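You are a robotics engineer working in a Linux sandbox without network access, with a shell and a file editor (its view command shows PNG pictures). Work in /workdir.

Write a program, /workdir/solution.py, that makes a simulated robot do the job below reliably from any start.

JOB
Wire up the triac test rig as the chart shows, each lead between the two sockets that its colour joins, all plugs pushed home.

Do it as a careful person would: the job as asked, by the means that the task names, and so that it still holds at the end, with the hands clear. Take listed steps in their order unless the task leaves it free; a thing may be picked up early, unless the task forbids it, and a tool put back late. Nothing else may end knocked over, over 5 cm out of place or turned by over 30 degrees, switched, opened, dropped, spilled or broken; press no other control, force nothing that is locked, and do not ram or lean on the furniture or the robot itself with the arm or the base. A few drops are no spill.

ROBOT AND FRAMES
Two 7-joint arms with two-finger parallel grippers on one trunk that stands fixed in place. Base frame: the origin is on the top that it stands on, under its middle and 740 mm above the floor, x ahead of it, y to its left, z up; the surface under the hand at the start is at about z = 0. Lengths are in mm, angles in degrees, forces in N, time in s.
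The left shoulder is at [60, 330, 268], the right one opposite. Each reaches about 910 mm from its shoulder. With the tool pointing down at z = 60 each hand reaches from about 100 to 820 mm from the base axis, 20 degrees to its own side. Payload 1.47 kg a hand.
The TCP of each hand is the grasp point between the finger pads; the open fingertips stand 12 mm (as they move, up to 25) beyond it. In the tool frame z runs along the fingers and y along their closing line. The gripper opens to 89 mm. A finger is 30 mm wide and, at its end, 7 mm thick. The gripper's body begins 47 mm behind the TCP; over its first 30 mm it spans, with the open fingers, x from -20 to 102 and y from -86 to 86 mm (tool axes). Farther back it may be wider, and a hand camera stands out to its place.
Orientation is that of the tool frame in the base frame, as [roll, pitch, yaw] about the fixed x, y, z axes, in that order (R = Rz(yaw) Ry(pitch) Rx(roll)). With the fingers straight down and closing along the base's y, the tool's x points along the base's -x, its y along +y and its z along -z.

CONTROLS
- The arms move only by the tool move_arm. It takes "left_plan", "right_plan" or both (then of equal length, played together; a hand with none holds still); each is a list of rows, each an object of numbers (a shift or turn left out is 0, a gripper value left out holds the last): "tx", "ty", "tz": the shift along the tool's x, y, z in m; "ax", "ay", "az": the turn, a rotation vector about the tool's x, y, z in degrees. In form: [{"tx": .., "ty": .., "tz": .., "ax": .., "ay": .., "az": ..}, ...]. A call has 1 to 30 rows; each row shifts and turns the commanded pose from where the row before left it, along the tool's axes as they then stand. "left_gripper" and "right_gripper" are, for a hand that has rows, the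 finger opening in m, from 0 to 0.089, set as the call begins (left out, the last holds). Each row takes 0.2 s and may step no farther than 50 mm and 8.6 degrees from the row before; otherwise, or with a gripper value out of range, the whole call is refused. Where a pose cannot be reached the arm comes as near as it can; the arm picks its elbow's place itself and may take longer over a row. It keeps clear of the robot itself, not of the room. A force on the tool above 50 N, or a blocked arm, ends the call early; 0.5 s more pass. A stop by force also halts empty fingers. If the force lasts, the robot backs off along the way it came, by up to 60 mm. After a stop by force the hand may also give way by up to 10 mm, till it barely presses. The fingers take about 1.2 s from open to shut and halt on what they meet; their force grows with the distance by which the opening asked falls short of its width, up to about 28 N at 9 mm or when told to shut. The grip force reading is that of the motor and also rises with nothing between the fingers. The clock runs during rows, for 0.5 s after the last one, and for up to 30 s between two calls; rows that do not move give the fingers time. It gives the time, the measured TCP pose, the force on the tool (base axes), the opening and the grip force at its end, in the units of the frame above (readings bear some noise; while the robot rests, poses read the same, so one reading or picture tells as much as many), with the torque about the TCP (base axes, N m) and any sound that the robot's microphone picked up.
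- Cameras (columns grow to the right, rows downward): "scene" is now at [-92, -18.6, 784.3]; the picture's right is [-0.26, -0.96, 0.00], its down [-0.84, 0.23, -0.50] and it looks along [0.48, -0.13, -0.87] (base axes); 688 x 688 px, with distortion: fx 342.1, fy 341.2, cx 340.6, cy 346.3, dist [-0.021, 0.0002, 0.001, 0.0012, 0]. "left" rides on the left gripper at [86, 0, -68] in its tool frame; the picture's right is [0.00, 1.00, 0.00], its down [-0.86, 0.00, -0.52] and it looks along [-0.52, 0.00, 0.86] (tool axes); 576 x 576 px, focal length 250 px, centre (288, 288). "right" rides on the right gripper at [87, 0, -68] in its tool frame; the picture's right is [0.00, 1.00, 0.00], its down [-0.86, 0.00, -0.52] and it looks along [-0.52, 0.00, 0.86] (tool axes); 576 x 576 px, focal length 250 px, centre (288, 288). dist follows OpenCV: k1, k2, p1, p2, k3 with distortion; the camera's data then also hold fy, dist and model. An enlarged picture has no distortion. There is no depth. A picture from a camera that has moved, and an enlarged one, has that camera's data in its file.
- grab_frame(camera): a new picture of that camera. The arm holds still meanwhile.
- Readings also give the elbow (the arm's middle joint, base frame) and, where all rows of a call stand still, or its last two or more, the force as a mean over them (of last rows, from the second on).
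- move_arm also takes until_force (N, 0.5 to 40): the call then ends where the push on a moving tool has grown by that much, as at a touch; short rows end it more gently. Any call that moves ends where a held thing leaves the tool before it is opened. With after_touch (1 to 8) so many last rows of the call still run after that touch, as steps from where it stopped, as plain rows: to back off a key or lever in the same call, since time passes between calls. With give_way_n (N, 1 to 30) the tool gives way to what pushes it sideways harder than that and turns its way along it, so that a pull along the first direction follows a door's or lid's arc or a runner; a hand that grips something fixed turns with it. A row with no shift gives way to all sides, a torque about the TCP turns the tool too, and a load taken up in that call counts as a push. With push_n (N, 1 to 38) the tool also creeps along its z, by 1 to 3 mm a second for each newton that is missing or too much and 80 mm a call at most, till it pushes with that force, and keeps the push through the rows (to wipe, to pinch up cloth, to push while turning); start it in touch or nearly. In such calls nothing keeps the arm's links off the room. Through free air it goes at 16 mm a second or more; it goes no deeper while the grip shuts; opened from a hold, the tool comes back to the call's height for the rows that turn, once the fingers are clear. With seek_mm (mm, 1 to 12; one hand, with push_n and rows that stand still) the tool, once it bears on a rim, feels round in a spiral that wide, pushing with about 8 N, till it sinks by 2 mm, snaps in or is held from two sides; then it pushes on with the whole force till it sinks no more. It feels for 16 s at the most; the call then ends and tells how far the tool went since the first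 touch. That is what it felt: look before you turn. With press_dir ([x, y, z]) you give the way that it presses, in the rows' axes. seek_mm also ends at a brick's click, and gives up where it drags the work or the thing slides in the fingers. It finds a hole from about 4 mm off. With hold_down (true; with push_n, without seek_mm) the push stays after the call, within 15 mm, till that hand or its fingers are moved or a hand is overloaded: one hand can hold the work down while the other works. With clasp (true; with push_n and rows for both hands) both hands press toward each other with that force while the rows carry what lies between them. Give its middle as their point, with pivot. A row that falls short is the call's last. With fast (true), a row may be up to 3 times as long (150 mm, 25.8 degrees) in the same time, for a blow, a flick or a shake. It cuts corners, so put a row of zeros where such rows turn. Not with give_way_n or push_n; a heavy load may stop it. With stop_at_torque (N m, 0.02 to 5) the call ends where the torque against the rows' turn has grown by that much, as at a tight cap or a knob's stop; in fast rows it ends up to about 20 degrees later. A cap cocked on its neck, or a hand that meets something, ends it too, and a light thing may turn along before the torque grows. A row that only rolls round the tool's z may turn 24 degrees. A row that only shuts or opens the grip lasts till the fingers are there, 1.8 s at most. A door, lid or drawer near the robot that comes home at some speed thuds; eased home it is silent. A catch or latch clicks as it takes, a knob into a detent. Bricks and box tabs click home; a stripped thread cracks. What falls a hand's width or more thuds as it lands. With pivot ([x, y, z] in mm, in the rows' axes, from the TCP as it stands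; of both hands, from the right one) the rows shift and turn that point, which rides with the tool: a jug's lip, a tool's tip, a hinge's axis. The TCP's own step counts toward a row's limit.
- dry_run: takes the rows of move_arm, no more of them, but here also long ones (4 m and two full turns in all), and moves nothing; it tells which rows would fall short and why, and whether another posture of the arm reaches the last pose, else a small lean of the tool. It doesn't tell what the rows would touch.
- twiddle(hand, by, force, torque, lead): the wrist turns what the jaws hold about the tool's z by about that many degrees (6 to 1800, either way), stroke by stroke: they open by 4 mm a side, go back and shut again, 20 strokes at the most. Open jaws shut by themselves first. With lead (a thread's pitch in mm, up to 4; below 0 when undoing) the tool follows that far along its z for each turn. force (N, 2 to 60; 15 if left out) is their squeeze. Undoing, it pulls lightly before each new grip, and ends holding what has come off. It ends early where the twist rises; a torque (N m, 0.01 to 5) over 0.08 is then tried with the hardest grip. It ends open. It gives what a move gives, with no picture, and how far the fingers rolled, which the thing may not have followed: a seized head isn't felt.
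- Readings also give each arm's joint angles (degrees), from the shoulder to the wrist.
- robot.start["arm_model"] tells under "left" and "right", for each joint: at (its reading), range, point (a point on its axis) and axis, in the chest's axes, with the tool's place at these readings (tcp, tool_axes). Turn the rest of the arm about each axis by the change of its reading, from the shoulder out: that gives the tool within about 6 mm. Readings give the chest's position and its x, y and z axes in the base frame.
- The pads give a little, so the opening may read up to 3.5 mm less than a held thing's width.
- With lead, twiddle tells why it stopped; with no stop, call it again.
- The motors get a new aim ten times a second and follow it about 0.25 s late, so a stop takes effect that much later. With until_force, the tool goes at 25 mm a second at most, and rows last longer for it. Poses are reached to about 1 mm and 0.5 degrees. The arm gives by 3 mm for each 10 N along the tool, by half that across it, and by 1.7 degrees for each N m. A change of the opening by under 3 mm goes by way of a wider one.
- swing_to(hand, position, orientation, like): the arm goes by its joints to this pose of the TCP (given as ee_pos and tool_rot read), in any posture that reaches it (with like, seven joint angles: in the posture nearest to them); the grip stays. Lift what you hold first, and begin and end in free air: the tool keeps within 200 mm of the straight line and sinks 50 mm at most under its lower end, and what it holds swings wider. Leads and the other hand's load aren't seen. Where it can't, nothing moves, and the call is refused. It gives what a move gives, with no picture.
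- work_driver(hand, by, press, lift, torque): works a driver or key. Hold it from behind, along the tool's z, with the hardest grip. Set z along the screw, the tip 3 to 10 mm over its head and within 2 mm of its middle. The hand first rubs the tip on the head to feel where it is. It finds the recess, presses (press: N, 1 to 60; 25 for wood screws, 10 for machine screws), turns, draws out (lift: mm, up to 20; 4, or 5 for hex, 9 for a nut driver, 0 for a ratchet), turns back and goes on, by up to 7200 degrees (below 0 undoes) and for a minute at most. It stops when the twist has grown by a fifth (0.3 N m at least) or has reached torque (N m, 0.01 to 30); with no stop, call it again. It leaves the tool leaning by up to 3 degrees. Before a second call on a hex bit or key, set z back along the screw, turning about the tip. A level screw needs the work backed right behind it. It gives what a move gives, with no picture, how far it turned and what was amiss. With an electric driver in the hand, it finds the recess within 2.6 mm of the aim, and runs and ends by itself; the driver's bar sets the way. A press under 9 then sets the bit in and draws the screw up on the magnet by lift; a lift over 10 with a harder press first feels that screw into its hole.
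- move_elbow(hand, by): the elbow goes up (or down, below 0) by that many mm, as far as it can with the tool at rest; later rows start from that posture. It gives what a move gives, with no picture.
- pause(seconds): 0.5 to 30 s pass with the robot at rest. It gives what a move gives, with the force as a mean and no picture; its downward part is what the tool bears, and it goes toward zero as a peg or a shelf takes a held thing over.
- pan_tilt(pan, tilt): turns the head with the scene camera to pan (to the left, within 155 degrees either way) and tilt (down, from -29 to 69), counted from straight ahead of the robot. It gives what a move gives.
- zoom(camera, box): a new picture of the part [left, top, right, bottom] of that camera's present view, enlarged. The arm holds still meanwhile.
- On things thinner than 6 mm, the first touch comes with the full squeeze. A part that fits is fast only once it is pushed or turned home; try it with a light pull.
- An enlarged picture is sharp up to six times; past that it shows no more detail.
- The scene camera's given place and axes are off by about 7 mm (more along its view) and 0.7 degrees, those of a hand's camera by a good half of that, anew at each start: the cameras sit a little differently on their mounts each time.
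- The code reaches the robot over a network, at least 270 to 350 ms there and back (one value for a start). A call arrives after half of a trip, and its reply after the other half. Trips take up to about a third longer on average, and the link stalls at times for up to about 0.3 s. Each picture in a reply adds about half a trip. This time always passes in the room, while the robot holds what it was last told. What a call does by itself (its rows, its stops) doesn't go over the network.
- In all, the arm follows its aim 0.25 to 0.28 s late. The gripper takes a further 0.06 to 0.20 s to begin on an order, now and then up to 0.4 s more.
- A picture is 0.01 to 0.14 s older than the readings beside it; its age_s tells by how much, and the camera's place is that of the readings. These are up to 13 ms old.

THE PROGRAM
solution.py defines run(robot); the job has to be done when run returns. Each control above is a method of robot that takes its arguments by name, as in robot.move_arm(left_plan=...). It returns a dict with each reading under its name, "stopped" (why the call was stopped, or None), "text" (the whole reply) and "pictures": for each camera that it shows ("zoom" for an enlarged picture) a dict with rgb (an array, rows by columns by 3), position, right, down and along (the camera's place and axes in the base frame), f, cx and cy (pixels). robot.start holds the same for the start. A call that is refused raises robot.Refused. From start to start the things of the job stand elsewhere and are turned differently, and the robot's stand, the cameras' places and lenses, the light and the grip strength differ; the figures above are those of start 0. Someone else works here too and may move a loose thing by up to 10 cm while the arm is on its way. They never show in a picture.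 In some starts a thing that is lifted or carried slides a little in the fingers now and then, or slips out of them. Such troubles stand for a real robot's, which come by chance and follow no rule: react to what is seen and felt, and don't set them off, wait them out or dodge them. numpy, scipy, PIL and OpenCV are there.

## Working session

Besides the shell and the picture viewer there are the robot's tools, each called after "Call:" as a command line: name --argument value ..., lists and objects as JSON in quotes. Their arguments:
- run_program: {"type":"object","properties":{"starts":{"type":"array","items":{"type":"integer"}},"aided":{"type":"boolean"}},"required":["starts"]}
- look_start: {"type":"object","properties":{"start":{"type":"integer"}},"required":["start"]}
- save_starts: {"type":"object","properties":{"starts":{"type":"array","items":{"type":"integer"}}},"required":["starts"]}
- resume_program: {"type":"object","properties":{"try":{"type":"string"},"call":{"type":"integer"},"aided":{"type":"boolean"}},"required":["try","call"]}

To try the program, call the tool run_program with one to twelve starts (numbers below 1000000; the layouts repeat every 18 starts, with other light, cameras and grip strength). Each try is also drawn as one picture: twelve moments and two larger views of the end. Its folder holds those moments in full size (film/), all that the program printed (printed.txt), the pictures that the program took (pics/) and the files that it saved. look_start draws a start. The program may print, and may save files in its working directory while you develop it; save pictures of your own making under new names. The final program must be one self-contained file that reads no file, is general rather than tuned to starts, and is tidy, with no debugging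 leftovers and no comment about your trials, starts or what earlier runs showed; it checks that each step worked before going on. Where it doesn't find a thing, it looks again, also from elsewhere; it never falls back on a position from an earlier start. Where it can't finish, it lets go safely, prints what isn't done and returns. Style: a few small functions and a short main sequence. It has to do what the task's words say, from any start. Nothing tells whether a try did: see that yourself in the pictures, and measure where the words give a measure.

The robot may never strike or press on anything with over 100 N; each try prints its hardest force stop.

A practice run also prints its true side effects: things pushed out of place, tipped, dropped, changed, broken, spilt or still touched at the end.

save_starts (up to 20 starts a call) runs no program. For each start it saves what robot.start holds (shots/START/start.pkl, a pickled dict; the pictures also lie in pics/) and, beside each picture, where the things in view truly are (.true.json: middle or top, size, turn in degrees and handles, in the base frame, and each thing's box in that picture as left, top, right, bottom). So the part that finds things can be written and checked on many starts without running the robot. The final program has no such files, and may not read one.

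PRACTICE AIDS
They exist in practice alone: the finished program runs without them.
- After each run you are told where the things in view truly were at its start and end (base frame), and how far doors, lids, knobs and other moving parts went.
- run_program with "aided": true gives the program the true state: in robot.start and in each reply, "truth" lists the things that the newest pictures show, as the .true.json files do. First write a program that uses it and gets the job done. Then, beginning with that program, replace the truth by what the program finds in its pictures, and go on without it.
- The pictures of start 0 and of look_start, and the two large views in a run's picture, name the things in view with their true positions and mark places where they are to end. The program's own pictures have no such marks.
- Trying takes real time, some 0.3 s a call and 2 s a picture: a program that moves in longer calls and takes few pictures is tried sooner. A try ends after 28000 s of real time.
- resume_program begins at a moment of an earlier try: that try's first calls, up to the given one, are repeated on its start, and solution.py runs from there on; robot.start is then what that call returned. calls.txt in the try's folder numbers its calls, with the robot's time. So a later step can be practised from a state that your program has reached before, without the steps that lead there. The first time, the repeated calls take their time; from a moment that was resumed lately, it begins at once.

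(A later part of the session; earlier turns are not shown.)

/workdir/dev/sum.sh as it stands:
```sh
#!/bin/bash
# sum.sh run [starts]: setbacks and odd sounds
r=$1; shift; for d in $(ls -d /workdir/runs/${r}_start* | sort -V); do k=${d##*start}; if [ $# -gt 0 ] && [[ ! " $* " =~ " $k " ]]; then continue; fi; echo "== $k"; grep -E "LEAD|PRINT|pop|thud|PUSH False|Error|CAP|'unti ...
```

```bash
cd /workdir; ls; ls src dev; wc -l src/*.py; cat dev/build.sh; dev/sum.sh 026 | head -150
```

```text
dev
pics
runs
shots
solution.py
src
start0
dev:
ab.py
base.py
build.sh
e1.py
e2.py
e3.py
e4.py
e5.py
e6.py
e7.py
h.py
inj.py
kin.py
layouts.pkl
layouts.py
lib.py
log.py
mkres.py
mont.py
pushes.py
src_018
src_022
src_old1
sum.sh
survey.py
t_balls.py
t_bur.py
t_cal.py
t_cal2.py
t_catch.py
t_catch2.py
t_chart.py
t_chk.py
t_close.py
t_close2.py
t_close3.py
t_col.py
t_floor.py
t_g.py
t_g2.py
t_grid.py
t_h2.py
t_hang.py
t_ins.py
t_ins2.py
t_kin.py
t_lay.py
t_like.py
t_mid.py
t_mv.py
t_plan0.py
t_plan1.py
t_plug.py
t_plug2.py
t_rest.py
t_rest2.py
t_trk.py
t_wall.py
t_z.py
tr.py
v.py
vis.py
x1.py
x2.py

src:
a_geom.py
b_arm.py
c_view.py
d_cell.py
e_plug.py
f_look.py
g_pick.py
h_catch.py
h_plug.py
i_main.py
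  152 src/a_geom.py
  215 src/b_arm.py
  111 src/c_view.py
  214 src/d_cell.py
  114 src/e_plug.py
  100 src/f_look.py
  122 src/g_pick.py
  182 src/h_catch.py
  233 src/h_plug.py
   95 src/i_main.py
 1538 total
#!/bin/bash
# build.sh [extra dev files]
cd /workdir && cat src/*.py "$@" > solution.py && python -c "import ast;ast.parse(open('solution.py').read())" && wc -l solution.py
== 72
43 RED; 128 YELLOW; 147 @grip thud; 158 no plug is seen hanging.; 246 BLUE; 330 PUSH False [ 0.4 -0.3 5.4] F [-0.6 -1.1 0.4] open 0.1; 330 DRAWOUT; 337 @pull_up pop; 340 a plug does not go home.; 391 GREEN; 475 BLACK; 496 @grip thud; 505 no plug is seen hanging.; 593 PURPLE; 690 PRINT All leads are plugged in.
== 75
42 RED; 50 INJECT plan [('blue', 'pop'), ('green', 'hang'), ('yellow', 'over')]; 128 YELLOW; 270 PUSH False [ 6.6 5.4 29.9] F [-0.5 -0.6 -0.7] open 2.3; 270 DRAWOUT; 279 @pull_up pop; 287 a plug does not go home.; 337 BLUE; 421 INJECT pop blue; File "solution.py", line 1703, in _pop; AttributeError: 'NoneType' object has no attribute 'at'
== 76
42 RED; 50 INJECT plan [('purple', 'spread'), ('blue', 'hang'), ('black', 'pop')]; 125 YELLOW; 207 BLUE; 226 @hang thud; 228 @grip thud; 237 no plug is seen hanging.; 338 GREEN; 452 no plug is to be seen that a hand can take.; 544 refused; 569 no plug is to be seen that a hand can take. x6; 1152 PUTASIDE; 1154 GREEN; 1267 no plug is to be seen that a hand can take.; 1303 CAP
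== 78
43 RED; 129 YELLOW; 216 BLUE; 275 the plug does not sit square in the fingers.; 325 GREEN; 346 @grip thud; 355 no plug is seen hanging.; 447 BLACK; 521 PUSH False [ 1. -0.9 5.2] F [-1.1 1. 0.3] open 0.0; 521 DRAWOUT; 531 a plug does not go home.; 582 PURPLE; 605 @grip thud; 616 no plug is seen hanging.; 675 no plug is to be seen that a hand can take. x6; 943 PUTASIDE; 945 PURPLE; 996 no plug is to be seen that a hand can take. x7; 1322 PUTASIDE; 1324 PURPLE; 1354 CAP
== 81
42 RED; 50 INJECT plan [('blue', 'over'), ('yellow', 'pop'), ('purple', 'hang')]; 60 refused x3; 80 the plug is not between the fingers.; 150 YELLOW; 239 INJECT pop yellow; File "solution.py", line 1703, in _pop; AttributeError: 'NoneType' object has no attribute 'at'
== 82
42 RED; 50 INJECT plan [('purple', 'hang'), ('green', 'hand_over'), ('blue', 'pop')]; 128 YELLOW; 211 BLUE; 262 the plug is not seen to hang still.; 333 INJECT pop blue; File "solution.py", line 1703, in _pop; AttributeError: 'NoneType' object has no attribute 'at'
== 83
42 RED; 68 no plug is seen hanging.; 140 YELLOW; 161 @grip thud; 170 no plug is seen hanging.; 277 BLUE; 363 GREEN; 461 @pull_up pop; 504 PUSH False [ 0.1 -3.3 28.9] F [ 0.7 0.7 -0.3] open 11.7; 504 DRAWOUT; 513 @pull_up pop; 521 a plug does not go home.; 597 @pull_up pop; 624 PUSH False [ 0.4 0.8 26.1] F [-0.2 -0.9 -0.4] open 11.9; 624 DRAWOUT; 633 @pull_up pop; 641 a plug does not go home.; 716 BLACK; 776 @grip thud; 790 PUSH False [1.4 0.2 5. ] F [-1.3 -0.1 1.4] open 0.1; 790 DRAWOUT; 800 a plug does not go home.; 817 the plug is not seen to hang still.; 867 PURPLE; 886 @grip thud; 897 no plug is seen hanging. x7; 976 PUTASIDE; 984 PURPLE; 1094 PRINT All leads are plugged in.
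== 84
46 RED; 128 YELLOW; 150 @grip thud; 159 no plug is seen hanging.; 269 BLUE; 343 PUSH False [0.1 1.9 5.8] F [ 0.2 -0.8 2.8] open 0.0; 343 DRAWOUT; 353 a plug does not go home.; 409 GREEN; 495 BLACK; 514 @grip thud; 525 no plug is seen hanging. x7; 602 PUTASIDE; 610 BLACK; 707 @pull_up pop; 748 PUSH False [ 0.4 -1.5 30.7] F [-0.5 0.5 0.5] open 11.8; 748 DRAWOUT; 757 @pull_up pop; 765 a plug does not go home.; 812 @pull_up pop; 826 PURPLE; 921 PRINT All leads are plugged in.
== 85
42 RED; 50 INJECT plan [('blue', 'pop'), ('black', 'hang'), ('yellow', 'over')]; 139 YELLOW; 269 PUSH False [ 1.4 0.5 30.6] F [ 0. -1. -1.] open 3.1; 269 DRAWOUT; 285 @rise x11; 307 a plug does not go home.; 308 @hand_over pop; 406 PUSH False [-17.3 -25.5 5.4] F [-0.5 -0.8 0. ] open 12.2; 406 DRAWOUT; 424 a plug does not go home.; 526 PUSH False [-12.9 -5.3 25.8] F [ 0.5 -0.7 -0.5] open 12.0; 526 DRAWOUT; 543 a plug does not go home.; 639 PUSH False [-13.5 -28. 6.4] F [ 0.3 -0.5 -0.8] open 11.9; 639 DRAWOUT; 656 a plug does not go home.; 752 PUSH False [-13.2 -11.4 32.8] F [-0.3 0.8 1.5] open 11.9; 752 DRAWOUT; 769 a plug does not go home.; 869 PUSH False [ 1.8 6.1 38.1] F [0.3 0.2 0.1] open 12.2; 869 DRAWOUT; 886 a plug does not go home.; 983 PUSH False [-8.8 -7.4 25.7] F [ 0.6 0.6 -0.6] open 12.0; 983 DRAWOUT; 1000 a plug does not go home.; 1000 PUTASIDE; 1019 RED; 1168 PUSH False [ 0.5 0.5 38.5] F [0.3 0.5 0.6] open 12.2; 1168 DRAWOUT; 1185 a plug does not go home.; 1279 PUSH False [-0.1 -0.4 38.7] F [-0.7 0.5 -0.7] open 11.8; 1279 DRAWOUT; 1296 a plug does not go home.; 1361 CAP
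== 87
39 RED; 47 INJECT plan [('green', 'pop'), ('blue', 'hang'), ('purple', 'spread')]; 134 YELLOW; 221 BLUE; 242 @grip thud; 251 no plug is seen hanging.; 333 no plug is to be seen that a hand can take. x6; 715 PUTASIDE; 717 BLUE; 790 no plug is to be seen that a hand can take. x7; 1261 PUTASIDE; 1264 GREEN; 1345 INJECT pop green; File "solution.py", line 1703, in _pop; AttributeError: 'NoneType' object has no attribute 'at'
== 88
42 RED; 128 YELLOW; 215 BLUE; 233 @hoist thud; 234 @grip thud; 245 no plug is seen hanging.; 336 no plug is to be seen that a hand can take. x6; 792 PUTASIDE; 794 BLUE; 882 no plug is to be seen that a hand can take. x6; 1388 CAP
== 89
42 RED; 78 the plug does not sit square in the fingers.; 151 YELLOW; 236 BLUE; 257 @grip thud; 266 no plug is seen hanging.; 315 refused x7; 391 GREEN; 450 the plug does not sit square in the fingers.; 499 PUSH False [-0.1 -1. 3.8] F [0.4 0.2 1.2] open 0.2; 499 DRAWOUT; 506 @pull_up pop; 509 a plug does not go home.; 562 BLACK; 646 PURPLE; 665 @grip thud; 676 no plug is seen hanging. x2; 786 PRINT All leads are plugged in.
```

```bash
cd /workdir; cat src/a_geom.py src/b_arm.py src/c_view.py
```

```text
"""Wire up the triac test rig as its chart shows. Lengths in mm, angles in degrees, forces in N."""
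from collections import Counter, namedtuple
from contextlib import suppress
from functools import cached_property, partial
from itertools import cycle, islice, product
from operator import itemgetter

import cv2
import numpy as np
from scipy import ndimage
from scipy.optimize import least_squares, linear_sum_assignment
from scipy.spatial.transform import Rotation
from scipy.special import expit

X, Y, Z = np.eye(3)
DOWN = np.diag([-1.0, 1.0, -1.0])

Pose = namedtuple("Pose", "at axes")
Box = namedtuple("Box", "at axes half")
first_item = itemgetter(0)


class Setback(Exception):
    """A step did not work out; the caller makes things safe and tries again."""


# ---------------------------------------------------------------- geometry

def unit(v):
    return v / np.linalg.norm(v, axis=-1, keepdims=True)


def length(v):
    return float(np.linalg.norm(v))


def heading_of(v):
    return float(np.degrees(np.arctan2(v[1], v[0])))


def spin(vector):
    """Rotation matrix of a rotation vector in radians."""
    return cv2.Rodrigues(np.asarray(vector, float))[0]


def turn(axis, degrees):
    return spin(axis * np.radians(degrees))


def twist(axes):
    """Rotation vector, in radians, of a rotation matrix."""
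    return cv2.Rodrigues(axes)[0].ravel()


def shifted(pose, by):
    return Pose(pose.at + by, pose.axes)


def compose(frame, pose):
    """A pose given in a frame, in the axes that the frame is given in."""
    return Pose(frame.at + frame.axes @ pose.at, frame.axes @ pose.axes)


def inverse(pose):
    return Pose(-pose.at @ pose.axes, pose.axes.T)


def backed(pose, by):
    """A tool's pose drawn back along its fingers."""
    return shifted(pose, -by * pose.axes[:, 2])


def raised(pose, height):
    return shifted(pose, (height - pose.at[2]) * Z)


def orbited(pose, spot, axis, degrees):
    return compose(Pose(spot, turn(axis, degrees)), shifted(pose, -spot))


def in_step(ways, step, swing=8.0):
    """Fill in ways of equally many poses with straight lines, in equally many steps of at most step mm."""
    paths = [way[:1] for way in ways]
    for goals in list(zip(*ways))[1:]:
        moves = [(goal.at - path[-1].at, twist(path[-1].axes.T @ goal.axes)) for path, goal in zip(paths, goals)]
        n = int(max(max(length(shift) / step, np.degrees(length(roll)) / swing) for shift, roll in moves)) + 1
        for path, (shift, roll) in zip(paths, moves):
            at, axes = path[-1]
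            path += [Pose(at + shift * k / n, axes @ spin(roll * k / n)) for k in range(1, n + 1)]
    return paths


def rows_along(path):
    """The rows of move_arm that lead from each pose to the next."""
    steps = [np.r_[(b.at - a.at) @ a.axes / 1000, np.degrees(twist(a.axes.T @ b.axes))] for a, b in zip(path, path[1:])]
    return [dict(zip(("tx", "ty", "tz", "ax", "ay", "az"), step.tolist())) for step in steps]


def gaps(points, boxes):
    """Signed distance of each point to the nearest box."""
    nearest = np.full(points.shape[:-1], 1e4)
    for box in boxes:
        d = np.abs((points - box.at) @ box.axes) - box.half
        nearest = np.minimum(nearest, np.linalg.norm(np.maximum(d, 0), axis=-1) + np.minimum(d.max(-1), 0))
    return nearest


# ---------------------------------------------------------------- the robot's body

# The right arm with all joints at zero, from its shoulder; the left arm is its mirror image.
SHOULDER = np.array([60.0, -330.0, 268.0])
JOINTS = np.array([[0, 0, 0], [0, 0, 0], [0, 0, 293], [52.5, 0, 293], [-25, 0, 635.5], [-25, 0, 635.5],
                   [-101, 0, 732.5]])
TCP = Pose(np.array([-101, 0, 882.3]), np.diag([-1.0, -1.0, 1.0]))
LOW = np.array([-172, -110, -172, 45, -172, -90, -172])
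HIGH = np.array([172, 112, 172, 172, 172, 170, 172])
# Balls that cover the arm: link, x, y, z, radius.
ARM_BALLS = np.array([
    [0, 0, 0, -10, 66], [1, 0, 52, 0, 60], [1, 0, 50, 70, 58], [1, 0, 15, 140, 56], [2, 5, 0, 215, 56],
    [2, 52, -20, 293, 58], [3, 52, 15, 293, 56], [3, 52, -78, 293, 62], [3, 25, -75, 350, 54],
    [3, -20, -55, 395, 52], [3, -25, 10, 395, 54], [3, -25, -5, 465, 48], [4, -25, -8, 530, 48],
    [4, -25, -40, 585, 48], [4, -25, -45, 635, 47], [5, -25, 10, 635, 48], [5, -95, 0, 625, 50],
    [5, -101, 0, 680, 48], [6, -101, 0, 735, 44]], float)
FOREARM = 12


def hand_balls(opening):
    """Balls that cover the hand, in tool axes: x, y, z, radius."""
    balls = [(90, 0, -82, 25), (60, 0, -105, 14), (-43, 0, -92, 18), (-43, 0, -110, 18)]
    balls += [(5, y, z, 28) for y in (-27, 0, 27) for z in (-73, -105)]
    balls += [(x, y, -56, 11) for x in (-13, 23) for y in (-44, -22, 0, 22, 44)]
    for s in (-1, 1):
        y = opening / 2
        balls += [(x, s * (y + 3.5), z, 4) for x in (-11.5, 0, 11.5) for z in (22, 13)]
        balls += [(x, s * (y + 6), z, 7) for x in (-8.5, 8.5) for z in (4, -8)]
        balls += [(0, s * (y + dy), z, 15) for dy, z in ((10, -22), (25, -33), (38, -44))]
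    return np.array(balls, float)


def apart(balls, others):
    """Least gap between two sets of balls, posture by posture."""
    d = np.linalg.norm(balls[:, :, None, :3] - others[:, None, :, :3], axis=-1)
    return (d - balls[:, :, None, 3] - others[:, None, :, 3]).min()


COLUMN = np.array([(60, -330, z, 62) for z in (20, 80, 140, 200)], float)
POLE = [Box(np.array([-70.0, 0, 430]), turn(Y, -10.5), np.array([22, 22, 360])),
        Box(np.array([0.0, 0, 65]), np.eye(3), np.array([52, 40, 70]))]
CAMERA = np.array([86.0, 0, -68])
CAMERA_AXES = np.array([[0, 1, 0], [-0.857, 0, -0.516], [-0.516, 0, 0.857]])
OPEN = 26.0
REST = {"left": np.array([5.0, -25, 0, 100, 0, 105, -150]), "right": np.array([-45.0, -22, 32, 55, 12, 115, 150])}


class Arm:
    """One arm: its model, its readings and its moves."""

    def __init__(self, cell, side):
        self.cell, self.side = cell, side
        self.mirror = np.array([1, 1 if side == "right" else -1, 1])
        self.joint_axes = [Y if i % 2 else Z * self.mirror[1] for i in range(7)]
        self.camera_fix, self.white = np.zeros(6), 1.0
        self.outward = 75 if side == "left" else 285  # the heading toward the arm's own side of the rig
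        self.hold = None    # the tool's pose in the frame of the plug that it holds
        self.ready = False  # whether that hold will do for plugging in

    def read(self, name):
        return np.array(self.cell.reply[f"{self.side}_{name}"], float)

    @property
    def pose(self):
        return Pose(self.read("ee_pos"), Rotation.from_euler("xyz", self.read("tool_rot"), True).as_matrix())

    @property
    def height(self):
        return self.read("ee_pos")[2]

    @property
    def joints(self):
        return self.read("joint angles")

    @property
    def other(self):
        return self.cell.right if self is self.cell.left else self.cell.left

    @property
    def plug(self):
        return compose(self.pose, inverse(self.hold))

    def carrying(self, *plugs):
        """The tool's poses that put the held plug in these poses."""
        return [compose(plug, self.hold) for plug in plugs]

    def links(self, q):
        """Origin and axes of each link, and the tool's pose."""
        at, axes, frames = SHOULDER * self.mirror, np.eye(3), []
        for point, axis, angle in zip(JOINTS, self.joint_axes, q):
            turned = axes @ turn(axis, angle)
            at, axes = at + (axes - turned) @ point, turned
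            frames.append(Pose(at, axes))
        return frames, Pose(at + axes @ TCP.at, axes @ TCP.axes)

    def jacobian(self, frames, tool):
        axes = np.array([f.axes @ a for f, a in zip(frames, self.joint_axes)])
        levers = np.array([tool.at - f.at - f.axes @ p for f, p in zip(frames, JOINTS)]) / 1000
        return np.c_[np.cross(axes, levers), axes].T

    def solve(self, q, goal, rounds=6):
        """The posture that takes the tool to goal with the least joint motion from q, or None."""
        for _ in range(rounds):
            frames, tool = self.links(q)
            miss = np.r_[(goal.at - tool.at) / 1000, twist(goal.axes @ tool.axes.T)]
            if length(miss) < 1e-3:
                return q
            jac = self.jacobian(frames, tool)
            step = jac.T @ np.linalg.solve(jac @ jac.T + 1e-4 * np.eye(6), miss)
            q = q + np.degrees(step) * min(1.0, 0.5 / np.abs(step).max())
        return None

    def balls(self, q, opening):
        """The balls of arm and hand in a posture, in the base frame."""
        frames, tool = self.links(q)
        arm = [frames[int(b[0])].at + frames[int(b[0])].axes @ (b[1:4] * self.mirror) for b in ARM_BALLS]
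        hand = hand_balls(opening)
        return np.c_[np.r_[arm, tool.at + hand[:, :3] @ tool.axes.T], np.r_[ARM_BALLS[:, 4], hand[:, 3]]]

    def room(self, postures, opening=OPEN, beside=None):
        """The least spare room in these postures, with the other arm as it stands or in the postures beside."""
        if any(q is None or (q < LOW).any() or (q > HIGH).any() for q in postures + (beside or [])):
            return -1e3
        other = self.other
        balls = np.array([self.balls(q, opening) for q in postures])
        bodies = np.array([np.r_[other.balls(q, OPEN), COLUMN * np.r_[other.mirror, 1]] for q in beside or [other.joints]])
        own = np.concatenate([balls[:, :5], np.tile(COLUMN * np.r_[self.mirror, 1], (len(balls), 1, 1))], 1)
        spare = gaps(balls[..., :3], self.cell.obstacles()) - balls[..., 3]
        return min(spare[:, :len(ARM_BALLS)].min() - 8, apart(balls, bodies) - 20,
                   apart(balls[:, FOREARM:], own) - 15, 35 if spare.min() > 0 else spare.min())

    def follow(self, q, path):
        """The postures that the arm will pass through from q along a path; None from where it falls short."""
        postures = []
        for goal in path:
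            reached = None if q is None else self.solve(q, goal)
            q = reached if reached is not None and np.abs(reached - q).max() < 22 else None
            postures.append(q)
        return postures

    def swivels(self):
        """Chains of postures that move the elbow and leave the tool where it is, the shortest first."""
        yield [self.joints]
        idle = np.linalg.svd(self.jacobian(*self.links(self.joints)))[2][-1]
        chains = [([self.joints], 30 * idle), ([self.joints], -30 * idle)]
        for chain, step in chains:
            q = self.solve(chain[-1] + step, self.pose)
            if len(chain) < 5 and self.room([q]) > 0:
                chains.append((chain + [q], 30 * unit(q - chain[-1])))
                yield chain + [q]

    def track(self, path, opening, beside):
        """How to move the elbow so that the tool can follow a path, and the postures on that path; or None."""
        for chain in self.swivels():
            postures = self.follow(chain[-1], path[1:])
            if self.room(postures, opening, beside) > 0:
                return chain[1:], postures
        return None

    def can_go(self, way):
        """Whether the tool could go this way if the other arm were out of it."""
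        return bool(self.track(*in_step([[self.pose] + way], 25), OPEN - 2, [REST[self.other.side]]))

    def postures(self, goal):
        """Postures that reach goal with room to spare, the most comfortable first."""
        reach = (goal.at - 250 * goal.axes[:, 2]) * self.mirror - SHOULDER
        upright = turn(Z, heading_of(reach)) @ turn(Y, length(reach[:2]) / 8 - 50)
        found = []
        for swivel in (1, -12, 12, -24, 24, -40, 40):
            shoulder = Rotation.from_matrix(turn(unit(reach), swivel) @ upright).as_euler("ZYZ", True)
            q = np.r_[shoulder if abs(shoulder[2]) < 90 else shoulder * [1, -1, 1] + [180, 0, 180], 105, 0, 70, 0]
            rest = self.links(q)[1].axes.T @ goal.axes
            q[6] = self.mirror[1] * np.degrees(np.arctan2(rest[1, 0] - rest[0, 1], rest[0, 0] + rest[1, 1]))
            q = self.solve(q, goal, 30)
            if q is not None:
                q = (q + 180) % 360 - 180
                room = self.room([q])
                if room > 0:
                    found.append((0.8 * abs(q[2]) + abs(q[4]) / 2 + 3 * max(abs(q[6]) - 150, 0) - 4 * min(room, 15), q))
        return [q for _, q in sorted(found, key=first_item)]

    def entries(self, way, opening=OPEN):
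        """The postures at the first of these poses from which the arm can go on through the others."""
        path, = in_step([way], 25)
        return (q for q in self.postures(way[0])
                if self.room(self.follow(q, path), opening) > 0 and any(self.routes([q])))

    def can_swing(self, start, goal):
        return self.room(list(np.linspace(start, goal, 14)[1:])) > min(0, self.room([start]) - 1)

    def routes(self, postures, detours=()):
        """Ways to swing to one of the postures: straight there or, with an empty hand, by way of rest or a detour."""
        for vias, q in product([[]] if self.hold else [[], [REST[self.side]], *detours], postures):
            stops = [self.joints, *vias, q]
            if all(map(self.can_swing, stops, stops[1:])):
                yield stops[1:]

    def swing(self, postures, detours=()):
        """Go by the joints to the first of the postures that can be reached."""
        if not any(all(map(self.swing_to, stops)) for stops in self.routes(postures, detours)):
            raise Setback(f"the {self.side} arm finds no way")

    def swing_to(self, q):
        return np.abs(q - self.joints).max() < 2 or self.take_posture(self.links(q)[1], q)

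    def take_posture(self, goal, q):
        angles = Rotation.from_matrix(goal.axes).as_euler("xyz", True)
        with suppress(Setback):
            return not self.cell.call("swing_to", hand=self.side, position=goal.at.tolist(),
                                      orientation=angles.tolist(), like=q.tolist())["stopped"]
        return False

    def relax(self):
        """After a push or a pull: let later moves start from where the tool is, not from where it was aiming."""
        self.take_posture(self.pose, self.joints)

    def rest(self):
        guesses = (self.joints + REST[self.side]) / 2 + self.cell.chance.normal(0, 30, (120, 7))
        self.swing([REST[self.side]], [[q] for q in guesses if self.links(q)[1].at[2] > 300])

    def reach(self, goals):
        """Swing to the first of the tool's poses that can be reached, if possible with the wrist far from its stop."""
        cramped = []
        for postures in map(self.postures, goals):
            cramped += [q for q in postures if abs(q[6]) >= 155]
            with suppress(Setback):
                return self.swing([q for q in postures if abs(q[6]) < 155])
        return self.swing(cramped)

    def play(self, rows, **options):
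        return self.cell.play({self: rows}, **options)

    def move(self, *way, **options):
        return self.cell.move({self: list(way)}, **options)

    def press(self, rows, force, **options):
        self.play([{}] * rows, push_n=force, press_dir=(-Z @ self.pose.axes).tolist(), **options)
        self.relax()

    def grip(self, opening):
        self.play([{}], **{f"{self.side}_gripper": opening / 1000})

    def holds(self):
        return 1.5 < self.read("opening") < 30 and self.read("gripper_force") > 10

    def snap(self, spot, half):
        """A picture from the hand's camera, enlarged to half mm round a spot."""
        self.play([{}])
        at, axes = self.pose
        eye = dict(zip(("right", "down", "along"), CAMERA_AXES @ axes.T), position=at + axes @ CAMERA,
                   f=250.0, cx=288, cy=288)
        picture = self.cell.zoom(self.side, View(eye, self.camera_fix), 576, spot, half)
        return View(picture, self.camera_fix, white=self.white)


def looking(spot, distance, yaws=(0, 30, -30, 60), leans=(0, 15, -15, 30), tilt=0):
    """Poses of the tool that have the spot in the middle of the camera's free view."""
    for lean, yaw in product(leans, yaws):
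        axes = turn(Z, yaw) @ turn(Y, lean) @ turn(X, tilt) @ DOWN
        yield Pose(spot - axes @ (CAMERA + distance * np.array([-0.17, 0, 0.98])), axes)


# ---------------------------------------------------------------- pictures

# Hues are log(red / green) and log(blue / green), with the rig's panel taken as white.
HUES = {"red": (0.96, 0.01), "yellow": (0.21, -1.24), "green": (-0.82, -0.51), "blue": (-0.45, 0.64),
        "purple": (0.54, 0.86)}
BLACK_HUE, TABLE_HUE = np.array([-0.02, 0.06]), np.array([-0.15, 0.15])
COLOURS = [*HUES, "black"]


class View:
    """A picture with its camera; fix is the camera's error, as a shift and a turn in its own axes."""

    def __init__(self, picture, fix=np.zeros(6), on_hand=True, white=1.0):
        self.picture, self.on_hand, self.white = picture, on_hand, white
        self.f, self.middle = picture["f"], np.array([picture["cx"], picture["cy"]]) - 0.5
        self.correct(fix)

    def correct(self, fix):
        axes = np.array([self.picture[k] for k in ("right", "down", "along")], float).T
        self.at, self.axes = self.picture["position"] + axes @ fix[:3], axes @ spin(np.radians(fix[3:]))

    def slopes(self, points):
        d = (points - self.at) @ self.axes
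        return d[..., :2] / np.maximum(d[..., 2:], 1.0)

    def sees(self, points):
        """Whether the points are in the picture and clear of the hand's own fingers."""
        slopes = self.slopes(points)
        pixels = slopes * self.f + self.middle
        inside = ((pixels > 1) & (pixels < self.picture["rgb"].shape[0] - 2)).all(-1)
        return inside & (slopes[..., 1] < 0.06) if self.on_hand else inside

    def sample(self, image, points):
        """The image's values at points given as rows by columns by 3."""
        pixels = (self.slopes(points) * self.f + self.middle).astype(np.float32)
        return cv2.remap(image, pixels, None, cv2.INTER_LINEAR, borderMode=cv2.BORDER_REPLICATE)

    def colours(self, points):
        return self.sample(self.picture["rgb"], points).astype(np.float32)

    @cached_property
    def likeness(self):
        """How much each pixel looks like each lead's colour and like the table, from 0 to 1."""
        rgb = cv2.GaussianBlur(self.picture["rgb"].astype(np.float32), (0, 0), 0.9) / self.white + 0.01
        hue = np.log(rgb[..., ::2] / rgb[..., 1:2])
        maps = {"table": ramp(np.linalg.norm(hue - TABLE_HUE, axis=-1), 0.14, 0.07)}
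        tint = hue - TABLE_HUE / 2
        strength = np.linalg.norm(tint, axis=-1)
        for colour, pure in HUES.items():
            pure = pure - TABLE_HUE / 2
            along = tint @ unit(pure)
            maps[colour] = ramp(along / length(pure), 0.25, 0.65) * ramp(along / (strength + 1e-6), 0.82, 0.92)
        bright = rgb.max(-1)
        around = cv2.morphologyEx(bright, cv2.MORPH_CLOSE, np.ones((int(40 * self.f / self.at[2]) | 1,) * 2, np.uint8))
        bluish = np.maximum((hue - BLACK_HUE) @ unit(TABLE_HUE - BLACK_HUE), 0)
        maps["black"] = ramp(bright / around + 1.6 * bluish, 0.7, 0.52) * ramp(strength, 0.33, 0.23)
        maps["table"] *= 1 - maps["black"]
        return {name: image.astype(np.float32) for name, image in maps.items()}

    def like(self, name, points):
        return self.sample(self.likeness[name], points) * self.sees(points)


def ramp(value, zero, one):
    return np.clip((value - zero) / (one - zero), 0, 1)


def sheet(middle, up, left, half, pitch):
    """Points over a flat patch, laid out like a picture of it."""
    rows, columns = (np.arange(h, -h, -pitch) for h in half)
    return middle + rows[:, None, None] * up + columns[None, :, None] * left


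def disc(diameter):
    n = int(diameter) | 1
    return cv2.getStructuringElement(cv2.MORPH_ELLIPSE, (n, n))


def round_marks(view, points, diameter):
    """The middles of the round dark or coloured marks on a pale flat patch."""
    pitch = length(points[0, 1] - points[0, 0])
    size = diameter / pitch
    grey = cv2.GaussianBlur(view.colours(points).min(-1), (0, 0), 0.6 / pitch)
    paper = cv2.morphologyEx(grey, cv2.MORPH_CLOSE, np.ones((int(size * 1.7) | 1,) * 2, np.uint8))
    ink = ndimage.binary_fill_holes(grey < 0.62 * paper) if diameter < 20 else grey < 0.62 * paper
    ink = cv2.morphologyEx((ink & view.sees(points)).astype(np.uint8), cv2.MORPH_OPEN, disc(size * 0.6))
    _, _, stats, middles = cv2.connectedComponentsWithStats(ink)
    good = (np.abs(np.log(stats[:, 2:4] / size)) < 0.35).all(1)
    down, across = points[1, 0] - points[0, 0], points[0, 1] - points[0, 0]
    return points[0, 0] + middles[good, 1:] * down + middles[good, :1] * across


def two_rows(marks, up, left, pitch):
    """The twelve marks that stand like the sockets, the back row first and from the left; or None."""
    terms = np.array([(1, row, column) for row in (0, 1) for column in range(6)], float)
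    best, least = None, 0.08 * pitch
    for first, last in product(marks, marks):
        step = (last - first) / 5
        if not (0.8 < length(step) / pitch < 1.25 and -step @ left > 0.7 * length(step)):
            continue
        back = np.cross(np.cross(up, left), step)
        chosen = terms @ [first, -1.95 * back, step]
        for _ in range(2):
            found = marks[np.linalg.norm(chosen[:, None] - marks, axis=-1).argmin(1)]
            chosen = terms @ np.linalg.lstsq(terms, found, rcond=None)[0]
        miss = np.linalg.norm(chosen - found, axis=1).max()
        if miss < least and 1.6 < length(found[6] - found[0]) / length(step) < 2.3:
            best, least = found, miss
    return best
```

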